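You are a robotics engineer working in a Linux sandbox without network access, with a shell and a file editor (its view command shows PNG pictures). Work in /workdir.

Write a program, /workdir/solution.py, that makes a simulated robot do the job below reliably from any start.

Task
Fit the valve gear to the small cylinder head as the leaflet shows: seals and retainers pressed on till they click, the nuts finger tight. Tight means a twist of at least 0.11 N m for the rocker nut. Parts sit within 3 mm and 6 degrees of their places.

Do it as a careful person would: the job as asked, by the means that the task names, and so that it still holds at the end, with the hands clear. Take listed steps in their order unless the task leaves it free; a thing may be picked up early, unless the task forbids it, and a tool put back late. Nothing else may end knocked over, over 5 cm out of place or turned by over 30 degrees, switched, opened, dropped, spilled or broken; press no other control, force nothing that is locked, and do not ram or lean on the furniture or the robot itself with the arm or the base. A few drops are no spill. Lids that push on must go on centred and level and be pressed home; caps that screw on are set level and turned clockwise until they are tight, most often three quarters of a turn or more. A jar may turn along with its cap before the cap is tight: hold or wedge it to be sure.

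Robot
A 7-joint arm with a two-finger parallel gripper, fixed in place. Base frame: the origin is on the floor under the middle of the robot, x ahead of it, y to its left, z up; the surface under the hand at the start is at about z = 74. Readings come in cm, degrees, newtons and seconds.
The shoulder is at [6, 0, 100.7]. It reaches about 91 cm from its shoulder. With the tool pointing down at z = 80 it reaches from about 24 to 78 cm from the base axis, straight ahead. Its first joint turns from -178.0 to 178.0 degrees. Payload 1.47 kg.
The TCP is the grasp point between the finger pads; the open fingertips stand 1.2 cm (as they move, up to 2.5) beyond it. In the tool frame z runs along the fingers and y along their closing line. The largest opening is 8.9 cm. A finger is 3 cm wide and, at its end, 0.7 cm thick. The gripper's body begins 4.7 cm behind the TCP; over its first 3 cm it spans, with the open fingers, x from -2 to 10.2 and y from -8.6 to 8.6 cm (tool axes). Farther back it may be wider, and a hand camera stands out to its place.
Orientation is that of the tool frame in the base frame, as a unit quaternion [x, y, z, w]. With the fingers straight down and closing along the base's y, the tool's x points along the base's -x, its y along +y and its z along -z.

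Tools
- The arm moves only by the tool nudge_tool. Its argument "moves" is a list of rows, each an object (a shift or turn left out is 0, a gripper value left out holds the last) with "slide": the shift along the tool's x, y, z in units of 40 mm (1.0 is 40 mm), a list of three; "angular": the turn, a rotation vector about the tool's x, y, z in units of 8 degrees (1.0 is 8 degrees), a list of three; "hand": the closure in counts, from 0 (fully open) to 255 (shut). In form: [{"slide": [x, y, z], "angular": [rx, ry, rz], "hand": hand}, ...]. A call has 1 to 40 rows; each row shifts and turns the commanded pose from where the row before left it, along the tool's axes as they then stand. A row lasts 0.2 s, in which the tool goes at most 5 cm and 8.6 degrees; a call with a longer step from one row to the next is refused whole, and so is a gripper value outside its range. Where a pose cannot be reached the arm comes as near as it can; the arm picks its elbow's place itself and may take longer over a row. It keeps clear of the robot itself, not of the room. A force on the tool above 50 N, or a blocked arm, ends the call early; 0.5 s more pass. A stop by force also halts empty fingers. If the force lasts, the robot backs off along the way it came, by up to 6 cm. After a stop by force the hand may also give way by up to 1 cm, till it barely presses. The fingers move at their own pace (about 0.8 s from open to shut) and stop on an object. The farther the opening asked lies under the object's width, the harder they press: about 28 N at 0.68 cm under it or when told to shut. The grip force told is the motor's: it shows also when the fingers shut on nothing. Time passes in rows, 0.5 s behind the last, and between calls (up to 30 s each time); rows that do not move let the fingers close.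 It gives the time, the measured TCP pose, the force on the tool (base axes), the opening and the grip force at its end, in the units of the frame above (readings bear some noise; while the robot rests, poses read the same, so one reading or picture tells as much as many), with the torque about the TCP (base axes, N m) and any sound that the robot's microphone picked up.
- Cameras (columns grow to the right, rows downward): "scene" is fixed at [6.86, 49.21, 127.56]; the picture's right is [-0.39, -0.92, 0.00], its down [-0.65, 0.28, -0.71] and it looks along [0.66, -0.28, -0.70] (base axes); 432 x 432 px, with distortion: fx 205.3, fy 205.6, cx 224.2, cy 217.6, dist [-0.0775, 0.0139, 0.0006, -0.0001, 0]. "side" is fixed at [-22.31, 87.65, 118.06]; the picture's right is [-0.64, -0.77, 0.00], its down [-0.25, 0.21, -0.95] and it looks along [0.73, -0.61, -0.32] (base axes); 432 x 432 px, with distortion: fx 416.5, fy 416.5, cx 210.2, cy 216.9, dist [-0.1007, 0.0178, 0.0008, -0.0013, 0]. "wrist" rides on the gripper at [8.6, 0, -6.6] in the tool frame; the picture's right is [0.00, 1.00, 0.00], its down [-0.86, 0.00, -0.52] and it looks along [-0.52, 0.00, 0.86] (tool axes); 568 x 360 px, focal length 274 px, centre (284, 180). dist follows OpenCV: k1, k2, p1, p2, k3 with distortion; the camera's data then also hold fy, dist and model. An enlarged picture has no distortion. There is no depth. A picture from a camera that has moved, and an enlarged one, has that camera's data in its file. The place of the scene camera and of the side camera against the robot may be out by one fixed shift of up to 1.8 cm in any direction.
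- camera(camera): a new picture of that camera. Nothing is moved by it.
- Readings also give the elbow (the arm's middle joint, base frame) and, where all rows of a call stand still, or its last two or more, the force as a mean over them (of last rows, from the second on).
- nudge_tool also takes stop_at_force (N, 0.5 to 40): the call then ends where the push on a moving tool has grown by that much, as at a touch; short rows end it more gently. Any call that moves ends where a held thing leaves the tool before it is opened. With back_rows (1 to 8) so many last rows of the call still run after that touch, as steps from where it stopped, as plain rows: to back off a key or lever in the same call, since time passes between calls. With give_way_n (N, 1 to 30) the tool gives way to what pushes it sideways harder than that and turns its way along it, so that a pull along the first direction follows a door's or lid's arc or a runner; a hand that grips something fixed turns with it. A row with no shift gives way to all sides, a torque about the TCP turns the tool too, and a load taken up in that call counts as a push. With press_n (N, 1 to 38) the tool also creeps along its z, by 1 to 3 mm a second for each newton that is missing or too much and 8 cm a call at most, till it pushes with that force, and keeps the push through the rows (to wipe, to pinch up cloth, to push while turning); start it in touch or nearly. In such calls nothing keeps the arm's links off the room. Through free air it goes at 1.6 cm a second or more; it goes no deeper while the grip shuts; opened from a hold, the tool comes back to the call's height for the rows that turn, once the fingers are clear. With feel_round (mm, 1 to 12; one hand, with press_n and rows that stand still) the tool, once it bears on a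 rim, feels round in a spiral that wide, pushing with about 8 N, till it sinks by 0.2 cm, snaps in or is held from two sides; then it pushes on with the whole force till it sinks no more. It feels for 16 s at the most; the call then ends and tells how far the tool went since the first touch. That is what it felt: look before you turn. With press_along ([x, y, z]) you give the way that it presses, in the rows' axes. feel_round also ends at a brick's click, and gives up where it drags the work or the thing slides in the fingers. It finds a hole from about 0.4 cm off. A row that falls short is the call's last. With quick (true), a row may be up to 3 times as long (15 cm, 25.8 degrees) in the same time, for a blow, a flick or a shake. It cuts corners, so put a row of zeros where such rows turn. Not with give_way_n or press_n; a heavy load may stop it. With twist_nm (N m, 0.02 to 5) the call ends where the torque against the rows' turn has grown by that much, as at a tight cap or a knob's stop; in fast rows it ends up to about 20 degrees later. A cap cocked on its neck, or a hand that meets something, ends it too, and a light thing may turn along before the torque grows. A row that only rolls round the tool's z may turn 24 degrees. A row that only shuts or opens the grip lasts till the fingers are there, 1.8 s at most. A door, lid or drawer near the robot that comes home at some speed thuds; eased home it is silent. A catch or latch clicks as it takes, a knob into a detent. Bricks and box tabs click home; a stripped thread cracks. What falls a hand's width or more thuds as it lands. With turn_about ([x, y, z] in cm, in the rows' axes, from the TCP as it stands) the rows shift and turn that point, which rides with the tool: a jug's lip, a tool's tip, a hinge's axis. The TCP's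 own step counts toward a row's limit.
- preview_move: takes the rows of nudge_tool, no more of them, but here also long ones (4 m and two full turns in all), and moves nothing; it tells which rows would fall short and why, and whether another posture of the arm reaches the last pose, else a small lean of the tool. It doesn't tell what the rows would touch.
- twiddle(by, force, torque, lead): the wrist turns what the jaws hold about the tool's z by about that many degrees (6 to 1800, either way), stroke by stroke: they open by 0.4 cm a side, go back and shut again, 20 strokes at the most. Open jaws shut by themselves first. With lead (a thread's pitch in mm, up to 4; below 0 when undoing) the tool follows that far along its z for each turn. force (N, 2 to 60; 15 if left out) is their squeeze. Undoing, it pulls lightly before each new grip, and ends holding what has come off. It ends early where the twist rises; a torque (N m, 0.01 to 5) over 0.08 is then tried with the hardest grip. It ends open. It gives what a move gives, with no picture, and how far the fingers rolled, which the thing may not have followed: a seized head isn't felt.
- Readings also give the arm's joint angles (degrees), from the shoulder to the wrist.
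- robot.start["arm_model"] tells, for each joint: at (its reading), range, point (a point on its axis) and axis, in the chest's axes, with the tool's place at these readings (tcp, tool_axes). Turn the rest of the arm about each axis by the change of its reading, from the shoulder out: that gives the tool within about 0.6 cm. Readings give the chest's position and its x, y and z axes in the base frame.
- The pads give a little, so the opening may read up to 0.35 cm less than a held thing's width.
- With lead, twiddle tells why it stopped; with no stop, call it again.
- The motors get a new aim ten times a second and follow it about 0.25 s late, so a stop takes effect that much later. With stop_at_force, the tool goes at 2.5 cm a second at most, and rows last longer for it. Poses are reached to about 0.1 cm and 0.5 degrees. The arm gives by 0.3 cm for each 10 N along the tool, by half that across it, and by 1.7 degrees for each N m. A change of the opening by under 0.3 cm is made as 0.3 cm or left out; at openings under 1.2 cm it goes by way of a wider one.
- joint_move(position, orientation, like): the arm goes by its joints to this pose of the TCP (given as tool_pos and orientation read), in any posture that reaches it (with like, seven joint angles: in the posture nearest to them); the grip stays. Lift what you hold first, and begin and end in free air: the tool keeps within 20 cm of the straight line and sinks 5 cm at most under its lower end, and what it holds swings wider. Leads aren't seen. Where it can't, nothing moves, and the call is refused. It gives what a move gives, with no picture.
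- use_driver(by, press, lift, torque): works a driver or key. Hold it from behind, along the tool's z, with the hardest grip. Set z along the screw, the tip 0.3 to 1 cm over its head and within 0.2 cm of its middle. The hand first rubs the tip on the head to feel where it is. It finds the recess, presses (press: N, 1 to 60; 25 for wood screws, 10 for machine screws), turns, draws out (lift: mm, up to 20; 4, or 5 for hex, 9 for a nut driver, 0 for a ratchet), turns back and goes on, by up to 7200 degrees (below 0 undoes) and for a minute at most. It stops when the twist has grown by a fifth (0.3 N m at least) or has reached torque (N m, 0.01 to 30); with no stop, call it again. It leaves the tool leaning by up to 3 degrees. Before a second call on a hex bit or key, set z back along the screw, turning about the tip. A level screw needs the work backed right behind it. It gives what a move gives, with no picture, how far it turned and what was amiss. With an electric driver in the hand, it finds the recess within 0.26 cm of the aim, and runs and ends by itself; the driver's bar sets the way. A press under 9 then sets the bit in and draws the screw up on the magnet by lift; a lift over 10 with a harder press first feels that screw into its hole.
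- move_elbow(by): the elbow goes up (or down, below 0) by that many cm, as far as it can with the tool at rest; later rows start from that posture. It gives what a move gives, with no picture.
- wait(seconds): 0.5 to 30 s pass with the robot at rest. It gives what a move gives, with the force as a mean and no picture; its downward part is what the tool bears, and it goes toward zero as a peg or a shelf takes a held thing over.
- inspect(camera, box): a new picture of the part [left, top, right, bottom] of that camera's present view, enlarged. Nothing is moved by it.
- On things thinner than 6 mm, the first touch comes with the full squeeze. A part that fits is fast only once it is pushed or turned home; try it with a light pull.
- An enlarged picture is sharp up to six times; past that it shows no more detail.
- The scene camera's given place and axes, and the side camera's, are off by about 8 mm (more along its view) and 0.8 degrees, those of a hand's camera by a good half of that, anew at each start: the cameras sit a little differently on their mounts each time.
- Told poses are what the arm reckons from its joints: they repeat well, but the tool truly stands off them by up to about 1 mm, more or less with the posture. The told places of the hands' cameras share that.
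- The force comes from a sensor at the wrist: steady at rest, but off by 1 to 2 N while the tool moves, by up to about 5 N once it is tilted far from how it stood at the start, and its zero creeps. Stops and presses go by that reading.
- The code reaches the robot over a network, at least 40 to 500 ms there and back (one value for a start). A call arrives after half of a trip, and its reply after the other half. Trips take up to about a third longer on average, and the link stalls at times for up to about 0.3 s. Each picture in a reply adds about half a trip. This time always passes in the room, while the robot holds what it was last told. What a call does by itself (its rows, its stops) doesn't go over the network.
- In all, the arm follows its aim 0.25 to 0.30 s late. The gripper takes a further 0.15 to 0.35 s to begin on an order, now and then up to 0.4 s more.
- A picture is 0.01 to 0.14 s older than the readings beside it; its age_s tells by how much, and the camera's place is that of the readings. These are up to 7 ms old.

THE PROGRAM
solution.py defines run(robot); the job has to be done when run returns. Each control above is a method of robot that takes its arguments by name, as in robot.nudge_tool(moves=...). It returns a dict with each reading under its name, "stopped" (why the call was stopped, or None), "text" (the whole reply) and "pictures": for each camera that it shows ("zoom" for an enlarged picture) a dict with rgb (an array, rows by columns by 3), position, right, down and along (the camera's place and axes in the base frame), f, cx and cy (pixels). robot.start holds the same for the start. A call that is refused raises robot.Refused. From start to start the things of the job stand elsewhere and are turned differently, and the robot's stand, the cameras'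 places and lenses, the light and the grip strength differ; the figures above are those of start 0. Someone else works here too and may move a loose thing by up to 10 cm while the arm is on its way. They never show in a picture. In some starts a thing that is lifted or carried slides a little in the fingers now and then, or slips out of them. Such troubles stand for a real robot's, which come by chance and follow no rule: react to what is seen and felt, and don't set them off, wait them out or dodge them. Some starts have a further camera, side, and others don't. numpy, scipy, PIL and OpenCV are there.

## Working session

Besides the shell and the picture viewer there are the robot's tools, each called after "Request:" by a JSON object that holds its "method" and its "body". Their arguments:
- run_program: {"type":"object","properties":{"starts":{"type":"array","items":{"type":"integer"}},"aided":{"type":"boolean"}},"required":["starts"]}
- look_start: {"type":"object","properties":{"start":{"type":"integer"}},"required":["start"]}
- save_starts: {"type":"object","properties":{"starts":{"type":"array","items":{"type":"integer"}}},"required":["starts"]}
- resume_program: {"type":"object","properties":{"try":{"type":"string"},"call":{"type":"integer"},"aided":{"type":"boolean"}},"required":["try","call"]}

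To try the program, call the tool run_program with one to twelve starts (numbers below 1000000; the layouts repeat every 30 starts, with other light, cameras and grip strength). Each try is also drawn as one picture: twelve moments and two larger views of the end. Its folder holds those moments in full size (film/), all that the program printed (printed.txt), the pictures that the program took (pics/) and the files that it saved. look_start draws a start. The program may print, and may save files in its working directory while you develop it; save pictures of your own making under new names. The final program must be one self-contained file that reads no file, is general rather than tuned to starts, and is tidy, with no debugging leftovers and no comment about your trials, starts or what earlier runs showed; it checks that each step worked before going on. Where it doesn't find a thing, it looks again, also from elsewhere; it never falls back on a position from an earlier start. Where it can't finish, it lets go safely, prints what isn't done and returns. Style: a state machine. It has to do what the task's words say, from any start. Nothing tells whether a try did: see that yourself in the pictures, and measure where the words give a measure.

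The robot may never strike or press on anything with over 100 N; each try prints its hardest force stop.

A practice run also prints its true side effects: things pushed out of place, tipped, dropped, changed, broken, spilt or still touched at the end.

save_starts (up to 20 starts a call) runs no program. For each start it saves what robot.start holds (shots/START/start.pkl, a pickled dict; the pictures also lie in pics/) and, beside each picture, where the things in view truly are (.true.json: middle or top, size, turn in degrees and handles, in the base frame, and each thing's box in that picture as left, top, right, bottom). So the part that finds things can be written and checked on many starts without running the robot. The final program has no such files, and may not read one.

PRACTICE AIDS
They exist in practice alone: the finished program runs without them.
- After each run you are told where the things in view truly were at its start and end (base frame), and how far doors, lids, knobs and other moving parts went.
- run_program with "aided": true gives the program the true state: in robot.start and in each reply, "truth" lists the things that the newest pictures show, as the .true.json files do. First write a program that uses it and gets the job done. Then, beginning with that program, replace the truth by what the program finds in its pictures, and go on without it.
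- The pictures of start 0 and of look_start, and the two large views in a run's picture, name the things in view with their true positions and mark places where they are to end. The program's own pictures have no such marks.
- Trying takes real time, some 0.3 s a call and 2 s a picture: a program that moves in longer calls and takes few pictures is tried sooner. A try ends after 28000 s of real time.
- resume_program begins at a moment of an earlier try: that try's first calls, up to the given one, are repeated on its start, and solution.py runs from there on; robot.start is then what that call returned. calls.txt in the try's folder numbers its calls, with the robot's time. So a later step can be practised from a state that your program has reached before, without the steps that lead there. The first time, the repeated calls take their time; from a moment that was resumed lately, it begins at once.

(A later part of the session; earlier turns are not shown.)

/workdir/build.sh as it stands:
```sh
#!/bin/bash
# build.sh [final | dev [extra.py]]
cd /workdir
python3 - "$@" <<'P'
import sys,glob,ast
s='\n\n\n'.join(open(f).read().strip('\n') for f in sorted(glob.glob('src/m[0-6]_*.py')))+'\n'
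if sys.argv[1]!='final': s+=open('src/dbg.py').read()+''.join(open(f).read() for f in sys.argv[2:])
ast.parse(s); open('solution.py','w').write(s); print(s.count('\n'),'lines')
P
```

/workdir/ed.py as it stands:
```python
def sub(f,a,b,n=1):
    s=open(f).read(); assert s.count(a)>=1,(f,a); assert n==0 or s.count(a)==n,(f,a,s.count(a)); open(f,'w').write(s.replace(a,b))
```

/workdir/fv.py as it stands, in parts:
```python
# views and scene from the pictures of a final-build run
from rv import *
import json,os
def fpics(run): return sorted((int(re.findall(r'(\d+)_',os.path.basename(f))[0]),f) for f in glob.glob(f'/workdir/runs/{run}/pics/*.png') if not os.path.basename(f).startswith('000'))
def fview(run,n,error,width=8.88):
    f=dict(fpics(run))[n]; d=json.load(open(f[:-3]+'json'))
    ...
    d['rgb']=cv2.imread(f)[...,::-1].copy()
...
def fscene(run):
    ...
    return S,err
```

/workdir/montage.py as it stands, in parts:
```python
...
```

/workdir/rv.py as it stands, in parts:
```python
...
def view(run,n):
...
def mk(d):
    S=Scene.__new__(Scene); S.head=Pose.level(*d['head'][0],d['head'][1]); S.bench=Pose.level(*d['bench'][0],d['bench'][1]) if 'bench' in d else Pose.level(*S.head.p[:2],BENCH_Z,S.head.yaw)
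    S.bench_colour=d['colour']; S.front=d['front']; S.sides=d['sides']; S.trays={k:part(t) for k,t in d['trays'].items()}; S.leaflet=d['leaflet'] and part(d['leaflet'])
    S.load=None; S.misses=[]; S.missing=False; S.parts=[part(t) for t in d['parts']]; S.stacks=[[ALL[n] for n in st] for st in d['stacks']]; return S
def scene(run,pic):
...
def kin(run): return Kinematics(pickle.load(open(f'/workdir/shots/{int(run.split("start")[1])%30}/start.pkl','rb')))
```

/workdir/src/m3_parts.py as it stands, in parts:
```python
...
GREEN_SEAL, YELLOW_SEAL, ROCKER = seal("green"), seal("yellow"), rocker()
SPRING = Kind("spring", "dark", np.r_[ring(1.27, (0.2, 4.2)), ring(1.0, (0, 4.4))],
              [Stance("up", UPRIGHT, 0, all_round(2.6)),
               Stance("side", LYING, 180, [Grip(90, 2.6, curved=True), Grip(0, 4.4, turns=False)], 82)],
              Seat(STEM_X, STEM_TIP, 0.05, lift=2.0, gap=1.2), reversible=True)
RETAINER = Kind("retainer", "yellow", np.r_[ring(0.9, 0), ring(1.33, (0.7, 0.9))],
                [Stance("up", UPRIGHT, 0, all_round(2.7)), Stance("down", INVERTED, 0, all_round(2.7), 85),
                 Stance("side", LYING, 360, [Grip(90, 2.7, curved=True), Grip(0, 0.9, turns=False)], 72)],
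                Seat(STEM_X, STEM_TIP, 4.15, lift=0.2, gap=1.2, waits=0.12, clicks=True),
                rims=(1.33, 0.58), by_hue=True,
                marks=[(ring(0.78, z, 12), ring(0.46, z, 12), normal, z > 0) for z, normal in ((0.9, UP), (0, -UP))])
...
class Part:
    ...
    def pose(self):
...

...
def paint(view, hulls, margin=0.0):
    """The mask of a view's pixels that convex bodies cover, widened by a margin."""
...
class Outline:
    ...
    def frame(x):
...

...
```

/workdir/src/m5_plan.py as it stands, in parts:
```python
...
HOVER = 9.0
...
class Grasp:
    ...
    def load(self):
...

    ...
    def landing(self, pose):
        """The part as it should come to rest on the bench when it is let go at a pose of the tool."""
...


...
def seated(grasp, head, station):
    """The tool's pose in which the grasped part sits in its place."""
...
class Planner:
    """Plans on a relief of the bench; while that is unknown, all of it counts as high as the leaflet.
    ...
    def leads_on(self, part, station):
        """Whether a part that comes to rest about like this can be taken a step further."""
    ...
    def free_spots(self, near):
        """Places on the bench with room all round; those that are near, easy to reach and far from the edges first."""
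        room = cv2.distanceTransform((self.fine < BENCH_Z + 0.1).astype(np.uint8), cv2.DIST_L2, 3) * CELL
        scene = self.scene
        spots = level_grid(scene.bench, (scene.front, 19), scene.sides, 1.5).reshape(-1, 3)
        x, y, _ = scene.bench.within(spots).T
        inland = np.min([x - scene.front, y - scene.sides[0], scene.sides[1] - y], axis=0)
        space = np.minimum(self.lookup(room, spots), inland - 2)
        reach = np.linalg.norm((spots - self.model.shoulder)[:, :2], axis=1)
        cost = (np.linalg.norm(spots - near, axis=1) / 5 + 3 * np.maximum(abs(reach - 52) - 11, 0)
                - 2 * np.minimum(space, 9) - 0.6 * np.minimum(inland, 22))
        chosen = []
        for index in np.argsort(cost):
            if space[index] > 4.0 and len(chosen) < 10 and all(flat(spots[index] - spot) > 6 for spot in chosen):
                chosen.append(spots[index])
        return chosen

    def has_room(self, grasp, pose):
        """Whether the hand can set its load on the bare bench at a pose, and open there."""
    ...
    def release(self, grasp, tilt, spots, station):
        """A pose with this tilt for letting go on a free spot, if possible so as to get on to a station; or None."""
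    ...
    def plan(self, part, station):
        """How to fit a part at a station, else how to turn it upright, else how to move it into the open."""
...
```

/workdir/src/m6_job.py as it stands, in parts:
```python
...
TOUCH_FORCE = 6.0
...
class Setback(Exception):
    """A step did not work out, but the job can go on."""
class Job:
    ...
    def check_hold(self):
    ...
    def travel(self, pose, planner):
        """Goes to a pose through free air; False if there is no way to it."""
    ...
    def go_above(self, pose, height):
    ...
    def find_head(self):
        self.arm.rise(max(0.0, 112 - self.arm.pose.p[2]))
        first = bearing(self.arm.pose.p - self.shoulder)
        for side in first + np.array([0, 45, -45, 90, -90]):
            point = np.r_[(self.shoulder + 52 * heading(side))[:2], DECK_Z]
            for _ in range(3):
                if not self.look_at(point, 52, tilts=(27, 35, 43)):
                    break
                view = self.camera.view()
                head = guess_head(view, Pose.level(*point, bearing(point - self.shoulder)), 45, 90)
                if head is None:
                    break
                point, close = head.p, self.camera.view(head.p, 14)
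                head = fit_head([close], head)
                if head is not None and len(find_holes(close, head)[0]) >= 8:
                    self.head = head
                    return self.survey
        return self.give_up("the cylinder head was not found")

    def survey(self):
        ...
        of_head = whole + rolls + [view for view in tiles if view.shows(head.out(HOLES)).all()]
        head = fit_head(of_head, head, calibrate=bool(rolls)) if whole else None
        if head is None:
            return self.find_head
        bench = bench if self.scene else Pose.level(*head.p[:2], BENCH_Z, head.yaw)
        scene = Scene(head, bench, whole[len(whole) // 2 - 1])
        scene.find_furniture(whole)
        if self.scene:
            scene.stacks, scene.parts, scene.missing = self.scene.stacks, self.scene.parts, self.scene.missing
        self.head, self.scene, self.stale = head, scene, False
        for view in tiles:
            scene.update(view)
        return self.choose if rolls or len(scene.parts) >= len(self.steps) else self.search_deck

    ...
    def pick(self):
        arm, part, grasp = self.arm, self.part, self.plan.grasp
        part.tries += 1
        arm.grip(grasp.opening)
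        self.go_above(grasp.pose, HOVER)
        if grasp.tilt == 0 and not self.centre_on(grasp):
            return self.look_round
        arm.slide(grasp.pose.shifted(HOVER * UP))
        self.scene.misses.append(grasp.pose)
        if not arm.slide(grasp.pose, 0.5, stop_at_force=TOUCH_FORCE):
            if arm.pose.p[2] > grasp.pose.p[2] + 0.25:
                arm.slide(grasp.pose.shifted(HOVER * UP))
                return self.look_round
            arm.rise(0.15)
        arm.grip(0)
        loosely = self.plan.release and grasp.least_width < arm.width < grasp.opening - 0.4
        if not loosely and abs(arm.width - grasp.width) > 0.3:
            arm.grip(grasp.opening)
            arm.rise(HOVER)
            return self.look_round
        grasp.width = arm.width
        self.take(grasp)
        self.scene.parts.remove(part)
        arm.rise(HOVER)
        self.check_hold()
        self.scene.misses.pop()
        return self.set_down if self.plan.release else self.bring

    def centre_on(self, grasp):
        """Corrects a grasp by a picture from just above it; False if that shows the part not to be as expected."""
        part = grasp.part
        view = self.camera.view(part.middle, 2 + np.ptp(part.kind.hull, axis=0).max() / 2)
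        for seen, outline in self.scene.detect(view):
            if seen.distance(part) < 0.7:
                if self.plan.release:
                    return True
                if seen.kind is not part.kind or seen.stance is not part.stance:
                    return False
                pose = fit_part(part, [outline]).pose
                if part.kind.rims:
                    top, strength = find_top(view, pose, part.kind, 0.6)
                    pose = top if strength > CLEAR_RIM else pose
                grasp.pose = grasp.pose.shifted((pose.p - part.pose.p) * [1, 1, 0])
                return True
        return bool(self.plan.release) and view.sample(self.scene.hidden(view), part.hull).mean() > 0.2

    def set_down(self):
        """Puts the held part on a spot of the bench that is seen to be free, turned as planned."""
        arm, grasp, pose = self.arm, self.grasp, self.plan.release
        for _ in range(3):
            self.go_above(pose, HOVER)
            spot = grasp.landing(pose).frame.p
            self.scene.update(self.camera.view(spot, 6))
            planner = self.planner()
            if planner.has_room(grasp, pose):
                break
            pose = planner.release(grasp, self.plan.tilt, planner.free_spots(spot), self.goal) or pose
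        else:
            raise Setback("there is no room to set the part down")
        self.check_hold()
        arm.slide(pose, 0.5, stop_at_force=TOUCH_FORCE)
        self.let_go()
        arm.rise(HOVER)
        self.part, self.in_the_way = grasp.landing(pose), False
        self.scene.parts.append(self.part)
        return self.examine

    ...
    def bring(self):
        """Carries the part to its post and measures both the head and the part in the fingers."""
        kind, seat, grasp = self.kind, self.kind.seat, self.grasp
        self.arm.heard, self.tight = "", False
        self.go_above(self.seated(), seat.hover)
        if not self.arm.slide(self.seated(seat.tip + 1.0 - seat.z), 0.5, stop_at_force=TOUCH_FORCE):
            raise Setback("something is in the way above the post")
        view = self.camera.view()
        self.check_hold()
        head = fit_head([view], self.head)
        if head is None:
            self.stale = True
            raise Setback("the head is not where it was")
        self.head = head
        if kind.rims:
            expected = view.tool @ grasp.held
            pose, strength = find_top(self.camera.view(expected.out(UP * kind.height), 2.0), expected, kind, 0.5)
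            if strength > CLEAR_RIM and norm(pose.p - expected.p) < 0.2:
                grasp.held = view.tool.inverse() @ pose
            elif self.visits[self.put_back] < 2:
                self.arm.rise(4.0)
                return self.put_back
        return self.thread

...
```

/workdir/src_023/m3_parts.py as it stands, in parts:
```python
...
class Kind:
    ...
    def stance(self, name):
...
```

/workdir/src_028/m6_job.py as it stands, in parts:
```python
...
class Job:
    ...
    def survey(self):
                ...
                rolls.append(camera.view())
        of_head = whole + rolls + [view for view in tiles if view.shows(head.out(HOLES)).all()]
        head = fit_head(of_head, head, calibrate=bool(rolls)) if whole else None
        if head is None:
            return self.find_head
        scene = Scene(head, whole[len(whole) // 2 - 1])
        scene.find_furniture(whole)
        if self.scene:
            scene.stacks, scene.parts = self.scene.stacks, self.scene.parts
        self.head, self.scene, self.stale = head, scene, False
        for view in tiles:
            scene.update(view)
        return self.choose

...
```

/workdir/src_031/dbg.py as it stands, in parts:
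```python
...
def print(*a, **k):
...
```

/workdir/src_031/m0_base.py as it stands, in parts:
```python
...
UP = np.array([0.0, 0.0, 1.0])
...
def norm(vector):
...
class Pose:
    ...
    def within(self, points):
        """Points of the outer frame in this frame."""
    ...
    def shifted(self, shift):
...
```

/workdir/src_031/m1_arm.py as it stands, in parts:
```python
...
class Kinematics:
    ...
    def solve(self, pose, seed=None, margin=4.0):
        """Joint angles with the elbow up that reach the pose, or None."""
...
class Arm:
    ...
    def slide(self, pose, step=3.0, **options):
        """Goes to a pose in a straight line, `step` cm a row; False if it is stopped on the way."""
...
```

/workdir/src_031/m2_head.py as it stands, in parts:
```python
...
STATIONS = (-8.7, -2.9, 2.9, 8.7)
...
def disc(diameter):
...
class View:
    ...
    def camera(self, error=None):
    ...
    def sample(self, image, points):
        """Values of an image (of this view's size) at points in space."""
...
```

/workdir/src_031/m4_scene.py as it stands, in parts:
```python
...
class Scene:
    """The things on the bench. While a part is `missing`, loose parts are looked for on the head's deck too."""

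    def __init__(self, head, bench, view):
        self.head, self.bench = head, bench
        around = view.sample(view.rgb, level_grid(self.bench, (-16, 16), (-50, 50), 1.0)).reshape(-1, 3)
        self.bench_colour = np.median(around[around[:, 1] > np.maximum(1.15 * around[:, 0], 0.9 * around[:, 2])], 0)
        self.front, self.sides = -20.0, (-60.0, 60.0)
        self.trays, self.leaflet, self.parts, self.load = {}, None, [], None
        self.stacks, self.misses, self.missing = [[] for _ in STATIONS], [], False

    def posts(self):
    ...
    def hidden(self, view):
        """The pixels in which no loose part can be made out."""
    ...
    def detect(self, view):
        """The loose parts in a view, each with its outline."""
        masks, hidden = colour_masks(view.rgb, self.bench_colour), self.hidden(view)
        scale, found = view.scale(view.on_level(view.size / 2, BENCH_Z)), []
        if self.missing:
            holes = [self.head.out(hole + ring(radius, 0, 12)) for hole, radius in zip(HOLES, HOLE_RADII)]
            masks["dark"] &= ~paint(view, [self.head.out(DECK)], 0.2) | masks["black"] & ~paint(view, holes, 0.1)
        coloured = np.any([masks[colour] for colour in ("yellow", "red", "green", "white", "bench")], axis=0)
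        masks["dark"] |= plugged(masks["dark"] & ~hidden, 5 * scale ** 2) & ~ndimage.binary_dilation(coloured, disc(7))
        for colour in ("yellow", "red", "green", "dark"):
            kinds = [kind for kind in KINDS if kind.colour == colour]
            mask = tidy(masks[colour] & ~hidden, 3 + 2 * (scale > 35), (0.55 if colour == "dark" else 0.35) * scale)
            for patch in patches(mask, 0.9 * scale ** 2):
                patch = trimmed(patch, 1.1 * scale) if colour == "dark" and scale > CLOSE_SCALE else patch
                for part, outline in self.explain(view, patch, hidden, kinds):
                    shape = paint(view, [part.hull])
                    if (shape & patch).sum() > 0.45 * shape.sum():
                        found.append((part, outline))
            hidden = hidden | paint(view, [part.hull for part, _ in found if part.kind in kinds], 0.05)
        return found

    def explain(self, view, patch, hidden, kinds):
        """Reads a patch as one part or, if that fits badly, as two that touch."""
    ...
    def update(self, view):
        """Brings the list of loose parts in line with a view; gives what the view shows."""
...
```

View /workdir/v/edge.png

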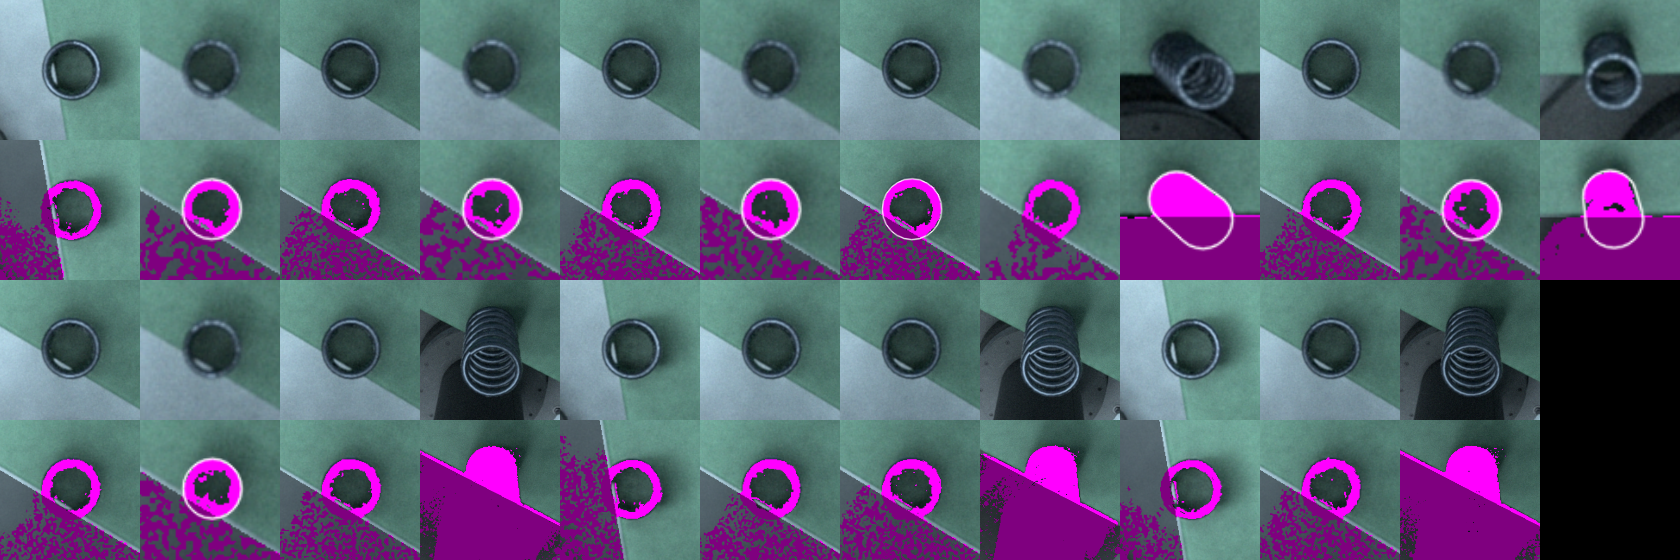

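```bash
cd /workdir && export OMP_NUM_THREADS=1 OPENBLAS_NUM_THREADS=1 && cp /tmp/b0.pkl /tmp/a0.pkl && cp /tmp/b1.pkl /tmp/a1.pkl && cat > /tmp/e.py <<'P'
from ed import sub
sub('src/m4_scene.py','''                for part, outline in self.explain(view, patch, hidden, kinds):
                    shape = paint(view, [part.hull])
                    if (shape & patch).sum() > 0.45 * shape.sum():
''','''                near = cv2.dilate(patch.astype(np.uint8), disc(2.5 * scale)) > 0
                solid = ndimage.binary_fill_holes(patch | hidden & near) & ~hidden
                for part, outline in self.explain(view, patch, hidden, kinds):
                    shape = paint(view, [part.hull])
                    if (shape & solid).sum() > 0.45 * shape.sum():
''')
P
PYTHONPATH=. python3 /tmp/e.py; python3 t_edge.py; time (python3 t_reg.py /tmp/b0.pkl 0 2 & python3 t_reg.py /tmp/b1.pkl 1 2; wait); python3 t_cmp.py; head -30 t_dk3.py
```

```text
[ 0.04  0.17 -0.32 -0.12  0.33  0.32] -21.2
[-20.21  12.17   2.2 ]
372 25 [('spring', 'up', [0.05, -0.01], 0.03, False, np.float64(0.58))]
375 13 [('spring', 'up', [0.07, -0.03], 0.04, False, np.float64(0.56))]
378 25 [('spring', 'up', [0.05, 0.01], 0.02, False, np.float64(0.61))]
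381 13 [('spring', 'up', [0.08, -0.04], 0.04, False, np.float64(0.58))]
384 25 [('spring', 'up', [0.04, -0.01], 0.03, False, np.float64(0.58))]
387 13 [('spring', 'up', [0.05, -0.0], 0.03, False, np.float64(0.58))]
390 25 [('spring', 'up', [0.07, -0.04], 0.04, False, np.float64(0.56))]
394 13 [('spring', 'up', [0.05, -0.04], 0.04, False, np.float64(0.53))]
426 12 [('spring', 'up', [0.07, 0.05], 0.04, False, np.float64(0.42))]
434 25 [('spring', 'up', [0.05, -0.02], 0.03, False, np.float64(0.58))]
437 13 [('spring', 'up', [0.04, -0.04], 0.05, False, np.float64(0.53))]
476 12 [('spring', 'up', [0.11, -0.07], 0.03, False, np.float64(0.42))]
498 25 [('spring', 'up', [0.07, -0.01], 0.03, False, np.float64(0.58))]
501 13 [('spring', 'up', [0.11, -0.05], 0.04, False, np.float64(0.58))]
504 25 [('spring', 'up', [0.06, -0.02], 0.03, False, np.float64(0.58))]
508 42 []
514 25 [('spring', 'up', [0.06, 0.02], 0.05, False, np.float64(0.58))]
521 25 [('spring', 'up', [0.06, -0.01], 0.04, False, np.float64(0.61))]
527 25 [('spring', 'up', [0.08, -0.03], 0.04, False, np.float64(0.58))]
531 42 []
537 25 [('spring', 'up', [0.05, 0.02], 0.03, False, np.float64(0.58))]
543 25 [('spring', 'up', [0.08, -0.01], 0.03, False, np.float64(0.58))]
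547 42 []
134
137
676
green seal 72 [0. 0. 0. 0.] 0.0
nut 155 [0. 0. 0. 0.] 0.0
retainer 148 [0. 0. 0. 0.] 0.0
rocker arm 116 [0. 0. 0. 0.] 0.0
spring 125 [0. 0. 0. 0.] 0.0
yellow seal 60 [0. 0. 0. 0.] 0.0
from rv import *
import os
if not os.path.exists('dk_parts.pkl'):
    out=[]
    for s in (95,96,101,102,104,107,109,111):
        run=f'028_start{s}'; ns=sorted(int(f[-7:-4]) for f in glob.glob(f'runs/{run}/v*.pkl'))[-5:]
        S=scene(run,999); S.missing=True; S.parts=[]
        for n in ns[:2]: S.update(view(run,n))
        out+=[(run,(p.kind.name,p.kind.stances.index(p.stance),p.frame.p,p.frame.yaw,p.misfit,25,0)) for p in S.parts if S.on_deck(p.frame.p) and p.misfit<.2]
    pickle.dump(out,open('dk_parts.pkl','wb'))
order=[YELLOW_SEAL,SPRING,RETAINER,ROCKER,NUT]; n=[0,0,0]
for run,t in pickle.load(open('dk_parts.pkl','rb')):
    S=scene(run,999); p=part(t); K=kin(run); S.parts=[p]; S.stacks=[order[:order.index(p.kind)] for _ in range(4)]
    t0=time.time(); a=Planner(K,S,p).plan(p,0); t1=time.time(); b=a or Planner(K,S,p,TIGHT_BERTH).plan(p,0)
    n[0]+=1; n[1]+=bool(a); n[2]+=bool(b)
    print(run[9:],p.kind.name,p.stance.name,S.head.within(p.middle).round(1),round(wrap(p.frame.yaw-S.head.yaw)),bool(a),b and (b.grasp.tilt,round(wrap(b.grasp.yaw-S.head.yaw)),b.grasp.width),f'{t1-t0:.0f}s {time.time()-t1:.0f}s',flush=True)
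print(n)
real	0m34.009s
user	1m3.702s
sys	0m0.621s
```

```bash
cd /workdir && export OMP_NUM_THREADS=1 OPENBLAS_NUM_THREADS=1 && cat > t_j6.py <<'P'
from rv import *
Q=[]
for f in sorted(glob.glob('runs/02[6-9]_*/scenes.pkl')+glob.glob('runs/030_*/scenes.pkl')):
    Q+=[d[2]['joints'] for d in pickle.load(open(f,'rb'))]
Q=np.array(Q); print(len(Q), kin('x_start22').limits.tolist())
q=Q[Q[:,5]<5]; q=q[np.argsort(q[:,5])]
u=np.unique((q[:,3:]/4).round()*4,axis=0); print(len(q), u[np.argsort(u[:,2])].astype(int).tolist())
q=Q[Q[:,3]>156]; u=np.unique((q[:,[1,3,5]]/4).round()*4,axis=0); print(len(q),u.astype(int).tolist())
from fv import *
run='031_start202'; S,err=fscene(run); K=kin(run)
for n in (452,454,456,459,462,464,467,469,471):
    S.update(fview(run,n,err))
S.stacks=[[GREEN_SEAL,SPRING]]*4
for k,n in enumerate((477,500,526,551,573,595,617)):
    S.parts=[p for p in S.parts if p.kind is not RETAINER or p.stance.name=='up']
    f=S.update(fview(run,n,err,4)); p=[p for p,o in f if p.kind is RETAINER and p.stance.name=='down'][0]; p.tries=0
    pl=Planner(K,S,p).plan(p,0); g=pl.grasp
    print(n,S.bench.within(p.frame.p).round(),g.tilt,pl.tilt,K.solve(g.pose.shifted(9*UP),margin=16).round(),'->',S.bench.within(pl.release.p).round(),K.solve(pl.release.shifted(9*UP),margin=16).round(),K.solve(pl.release,margin=16).round())
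P
python3 t_j6.py
```

```text
2608 [[-175.0, 175.0], [-116.0, 118.0], [-175.0, 175.0], [-3.0, 181.0], [-175.0, 175.0], [-95.0, 178.0], [-175.0, 175.0]]
62 [[144, 0, -44, 0], [160, 0, -40, 0], [152, -16, -40, 4], [156, 0, -40, 0], [156, -4, -36, 0], [156, 0, -36, 0], [140, -4, -32, 0], [140, 0, -32, 0], [140, 4, -32, 0], [172, 8, -32, 0], [128, 0, -28, 0], [132, 0, -28, 0], [132, -4, -28, -4], [144, 0, -28, 0], [152, -4, -28, 0], [148, 0, -28, 0], [140, 0, -28, 0], [140, 0, -24, 0], [160, 0, -24, 0], [144, 0, -24, 0], [140, 0, -24, 4], [128, 0, -24, -20], [132, 0, -24, 0], [132, -8, -24, 36], [128, 0, -24, 0], [128, 0, -24, -4], [136, 0, -24, 0], [136, 0, -20, 0], [128, 0, -20, 0], [128, -4, -16, 4], [116, 4, -16, -52], [120, -4, -16, 40], [132, -16, -16, 44], [124, 20, -12, -44], [156, 0, -8, 0], [148, 4, -8, -4], [108, 4, -8, -12], [112, 12, -8, -40], [144, 4, -8, 0], [160, -4, -8, 4], [136, 48, -8, -28], [128, -4, -4, 4], [96, 4, -4, -8], [96, 0, -4, -4], [132, -4, -4, 4], [136, 0, -4, 0], [132, 0, -4, 0], [124, 0, 0, 0], [120, -4, 0, 4], [120, 0, 0, 0], [112, -16, 4, 24], [96, 28, 4, -60]]
87 [[-72, 176, 76], [-72, 176, 80], [-68, 172, 72], [-64, 172, 72], [-52, 168, 64], [-48, 168, 60], [-48, 168, 64], [-40, 160, 56], [-40, 164, 56], [-36, 156, 40], [-36, 160, 56], [-32, 156, 56], [-32, 160, 48], [-32, 160, 56], [-28, 160, 48], [-28, 160, 56], [-24, 160, 44], [-24, 160, 48], [-24, 164, 40], [-24, 164, 52], [-20, 156, 68], [-20, 164, 16], [-20, 164, 36], [-16, 156, 12], [-16, 160, 36], [-16, 164, 16], [-12, 156, 16], [-12, 156, 48], [-12, 160, 52], [-8, 160, -8], [-4, 156, -8], [-4, 172, -32], [0, 160, -24], [8, 160, -40], [12, 156, -40], [12, 156, -36], [12, 160, -40]]
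477 [-6. 23.  1.] -30 55 [ 84.  45.  -4.  68. -16.  91. -36.] -> [-15.  46.   3.] [120.  58. -13.  61. -41.  85. 120.] [120.  67. -14.  58. -39.  80. 124.]
500 [-12.  11.   0.] 50 -35 [ 53.   9.  18. 163.  15. -43.  -6.] -> [-15.  46.   3.] [112.  47.  -8.  70. -29.  74. -66.] [112.  55.  -9.  71. -29.  66. -62.]
526 [-10.   5.   0.] 50 -35 [ 69.   9. -18. 164. -12. -43.   6.] -> [-15.  46.   3.] [112.  47.  -8.  70. -29.  74. -66.] [112.  55.  -9.  71. -29.  66. -62.]
551 [-13.  44.   0.] 50 -35 [107.  29. -14. 127.  -1. -25.   9.] -> [-15.  46.   3.] [112.  47.  -8.  70. -29.  74. -66.] [112.  55.  -9.  71. -29.  66. -62.]
573 [-9. 49.  0.] 50 -35 [103.  37. -11. 112.  -3. -19.  10.] -> [-15.  46.   3.] [112.  47.  -8.  70. -29.  74. -66.] [112.  55.  -9.  71. -29.  66. -62.]
595 [-9. 49.  0.] 50 -35 [103.  37. -11. 112.  -3. -18.  10.] -> [-15.  46.   3.] [112.  47.  -8.  70. -29.  74. -66.] [112.  55.  -9.  71. -29.  66. -62.]
617 [ 9. 17.  0.] 50 -35 [ 88.  43. -16.  86. -51.  52. 110.] -> [-15.  46.   3.] [112.  47.  -8.  70. -29.  74. -66.] [112.  55.  -9.  71. -29.  66. -62.]
```

```bash
cd /workdir && export OMP_NUM_THREADS=1 OPENBLAS_NUM_THREADS=1 && cat > /tmp/e.py <<'P'
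from ed import sub
sub('src/m4_scene.py','''    """The things on the bench. While a part is `missing`, loose parts are looked for on the head's deck too."""
''','''    """The things on the bench, with the grasps that were `misses` and the spots that are `barred` to the arm.

    While a part is `missing`, loose parts are looked for on the head's deck too.
    """
''')
sub('src/m4_scene.py','''        self.stacks, self.misses, self.missing = [[] for _ in STATIONS], [], False
''','''        self.stacks, self.misses, self.barred, self.missing = [[] for _ in STATIONS], [], [], False
''')
sub('src/m5_plan.py','''                - 2 * np.minimum(space, 9) - 0.6 * np.minimum(inland, 22))
''','''                - 2 * np.minimum(space, 9) - 0.6 * np.minimum(inland, 22)
                + 50 * sum(np.linalg.norm(spots - spot, axis=1) < 12 for spot in scene.barred))
''')
sub('src/m6_job.py','''            scene.stacks, scene.parts, scene.missing = self.scene.stacks, self.scene.parts, self.scene.missing
''','''            scene.stacks, scene.parts = self.scene.stacks, self.scene.parts
            scene.barred, scene.missing = self.scene.barred, self.scene.missing
''')
sub('src/m6_job.py','''        self.go_above(grasp.pose, HOVER)
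        if grasp.tilt == 0''','''        if not self.travel(grasp.pose.shifted(HOVER * UP), self.planner()):
            self.scene.misses.append(grasp.pose)
            return self.examine
        if grasp.tilt == 0''')
sub('src/m6_job.py','''        return bool(self.plan.release) and view.sample(self.scene.hidden(view), part.hull).mean() > 0.2
''','''        hidden = view.sample(self.scene.hidden(view), part.hull).mean() > 0.2
        return hidden and (part.kind is SPRING or bool(self.plan.release))
''')
sub('src/m6_job.py','''        for _ in range(3):
            self.go_above(pose, HOVER)
            spot = grasp.landing(pose).frame.p
            self.scene.update(self.camera.view(spot, 6))
            planner = self.planner()
            if planner.has_room(grasp, pose):
                break
            pose =''','''        for _ in range(5):
            spot = grasp.landing(pose).frame.p
            if self.travel(pose.shifted(HOVER * UP), self.planner()):
                self.scene.update(self.camera.view(spot, 6))
                if self.planner().has_room(grasp, pose):
                    break
            else:
                self.scene.barred.append(spot)
            planner = self.planner()
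            pose =''')
sub('src/m6_job.py','''            raise Setback("there is no room to set the part down")
''','''            raise Setback("no place was found to set the part down")
''')
sub('src/m6_job.py','''        if not self.arm.slide(self.seated(seat.tip + 1.0 - seat.z), 0.5, stop_at_force=TOUCH_FORCE):
            raise''','''        if not self.arm.slide(self.seated(seat.tip + 1.0 - seat.z), 0.5, stop_at_force=TOUCH_FORCE):
            self.check_hold()
            raise''')
sub('rv.py','S.misses=[];','S.misses=[]; S.barred=[];')
P
PYTHONPATH=. python3 /tmp/e.py; cat >> t_j6.py <<'P'
print('with barred')
S.parts=[p for p in S.parts if p.kind is not RETAINER or p.stance.name=='up']
f=S.update(fview(run,500,err,4)); p=[p for p,o in f if p.kind is RETAINER and p.stance.name=='down'][0]; p.tries=0
pl=Planner(K,S,p).plan(p,0); g=pl.grasp; S.parts.remove(p); pose=pl.release
for k in range(5):
    spot=g.landing(pose).frame.p; S.barred.append(spot); P=Planner(K,S); t0=time.time(); pose=P.release(g,pl.tilt,P.free_spots(spot),0)
    print(pose and (S.bench.within(pose.p).round(),K.solve(pose).round(),P.leads_on(g.landing(pose),0)),round(time.time()-t0,1))
    if not pose: break
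P
python3 t_j6.py | tail -6
cat > cp.py <<'P'
import glob,sys,re
for d in sorted(glob.glob(f'/workdir/runs/{sys.argv[1]}_*')):
    s=''.join({'nudge_tool':'n','joint_move':'J','wait':'.','camera':'C','inspect':'I','twiddle':'T'}.get(l.split()[3]) for l in open(d+'/calls.txt'))
    # split at each bring
    parts=re.split(r'Jn\.C',s); print(d[-3:],len(parts)-1,[len(p) for p in parts])
P
python3 cp.py 031
```

```text
with barred
(array([-13., -52.,   3.]), array([ 14.,  54.,  -9.,  73., -30.,  65., -61.]), True) 0.9
(array([ 13., -17.,   3.]), array([17., 51., 16., 84., 35., 33., 91.]), False) 1.2
(array([  8., -29.,   3.]), array([ 9., 67.,  9., 50., 27., 73., 67.]), True) 0.3
(array([ 14., -38.,   3.]), array([  7.,  69.,  13.,  52.,  26.,  45., 103.]), False) 1.7
(array([  1., -52.,   3.]), array([-10.,  59.,  14.,  70.,  30.,  38.,  97.]), False) 1.4
180 21 [50, 32, 47, 30, 24, 32, 23, 42, 23, 25, 28, 26, 30, 49, 88, 40, 47, 47, 43, 43, 82, 29]
185 20 [52, 30, 28, 30, 27, 23, 39, 34, 25, 32, 28, 30, 46, 47, 30, 29, 47, 61, 47, 45, 29]
186 20 [50, 26, 28, 26, 27, 30, 24, 23, 25, 32, 30, 26, 28, 30, 49, 46, 47, 49, 44, 46, 29]
187 21 [173, 50, 26, 49, 30, 23, 23, 23, 25, 32, 28, 26, 46, 30, 31, 30, 45, 43, 45, 22, 61, 29]
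191 20 [50, 26, 30, 41, 31, 24, 25, 23, 25, 32, 28, 30, 43, 48, 48, 30, 45, 44, 44, 45, 29]
195 20 [67, 27, 47, 30, 26, 23, 39, 39, 25, 36, 26, 26, 136, 30, 30, 47, 60, 60, 43, 45, 29]
196 21 [52, 62, 45, 26, 26, 23, 42, 38, 25, 28, 32, 26, 32, 40, 45, 30, 45, 45, 23, 47, 46, 29]
201 20 [51, 30, 62, 30, 31, 23, 25, 23, 25, 32, 32, 26, 31, 49, 49, 47, 61, 44, 44, 45, 29]
202 22 [127, 26, 43, 45, 27, 24, 23, 23, 314, 61, 28, 26, 31, 45, 40, 30, 62, 20, 60, 86, 46, 23, 29]
203 20 [54, 30, 43, 30, 26, 23, 39, 23, 25, 32, 28, 26, 27, 29, 30, 29, 64, 62, 45, 46, 29]
206 20 [51, 26, 50, 47, 47, 39, 23, 231, 25, 32, 32, 26, 48, 47, 29, 47, 63, 45, 46, 45, 29]
209 21 [52, 32, 28, 26, 27, 42, 23, 23, 25, 32, 28, 26, 27, 30, 88, 49, 63, 47, 49, 64, 24, 29]
```

```bash
cd /workdir && ./build.sh dev && cp -r src src_032
```

```text
1886 lines
```

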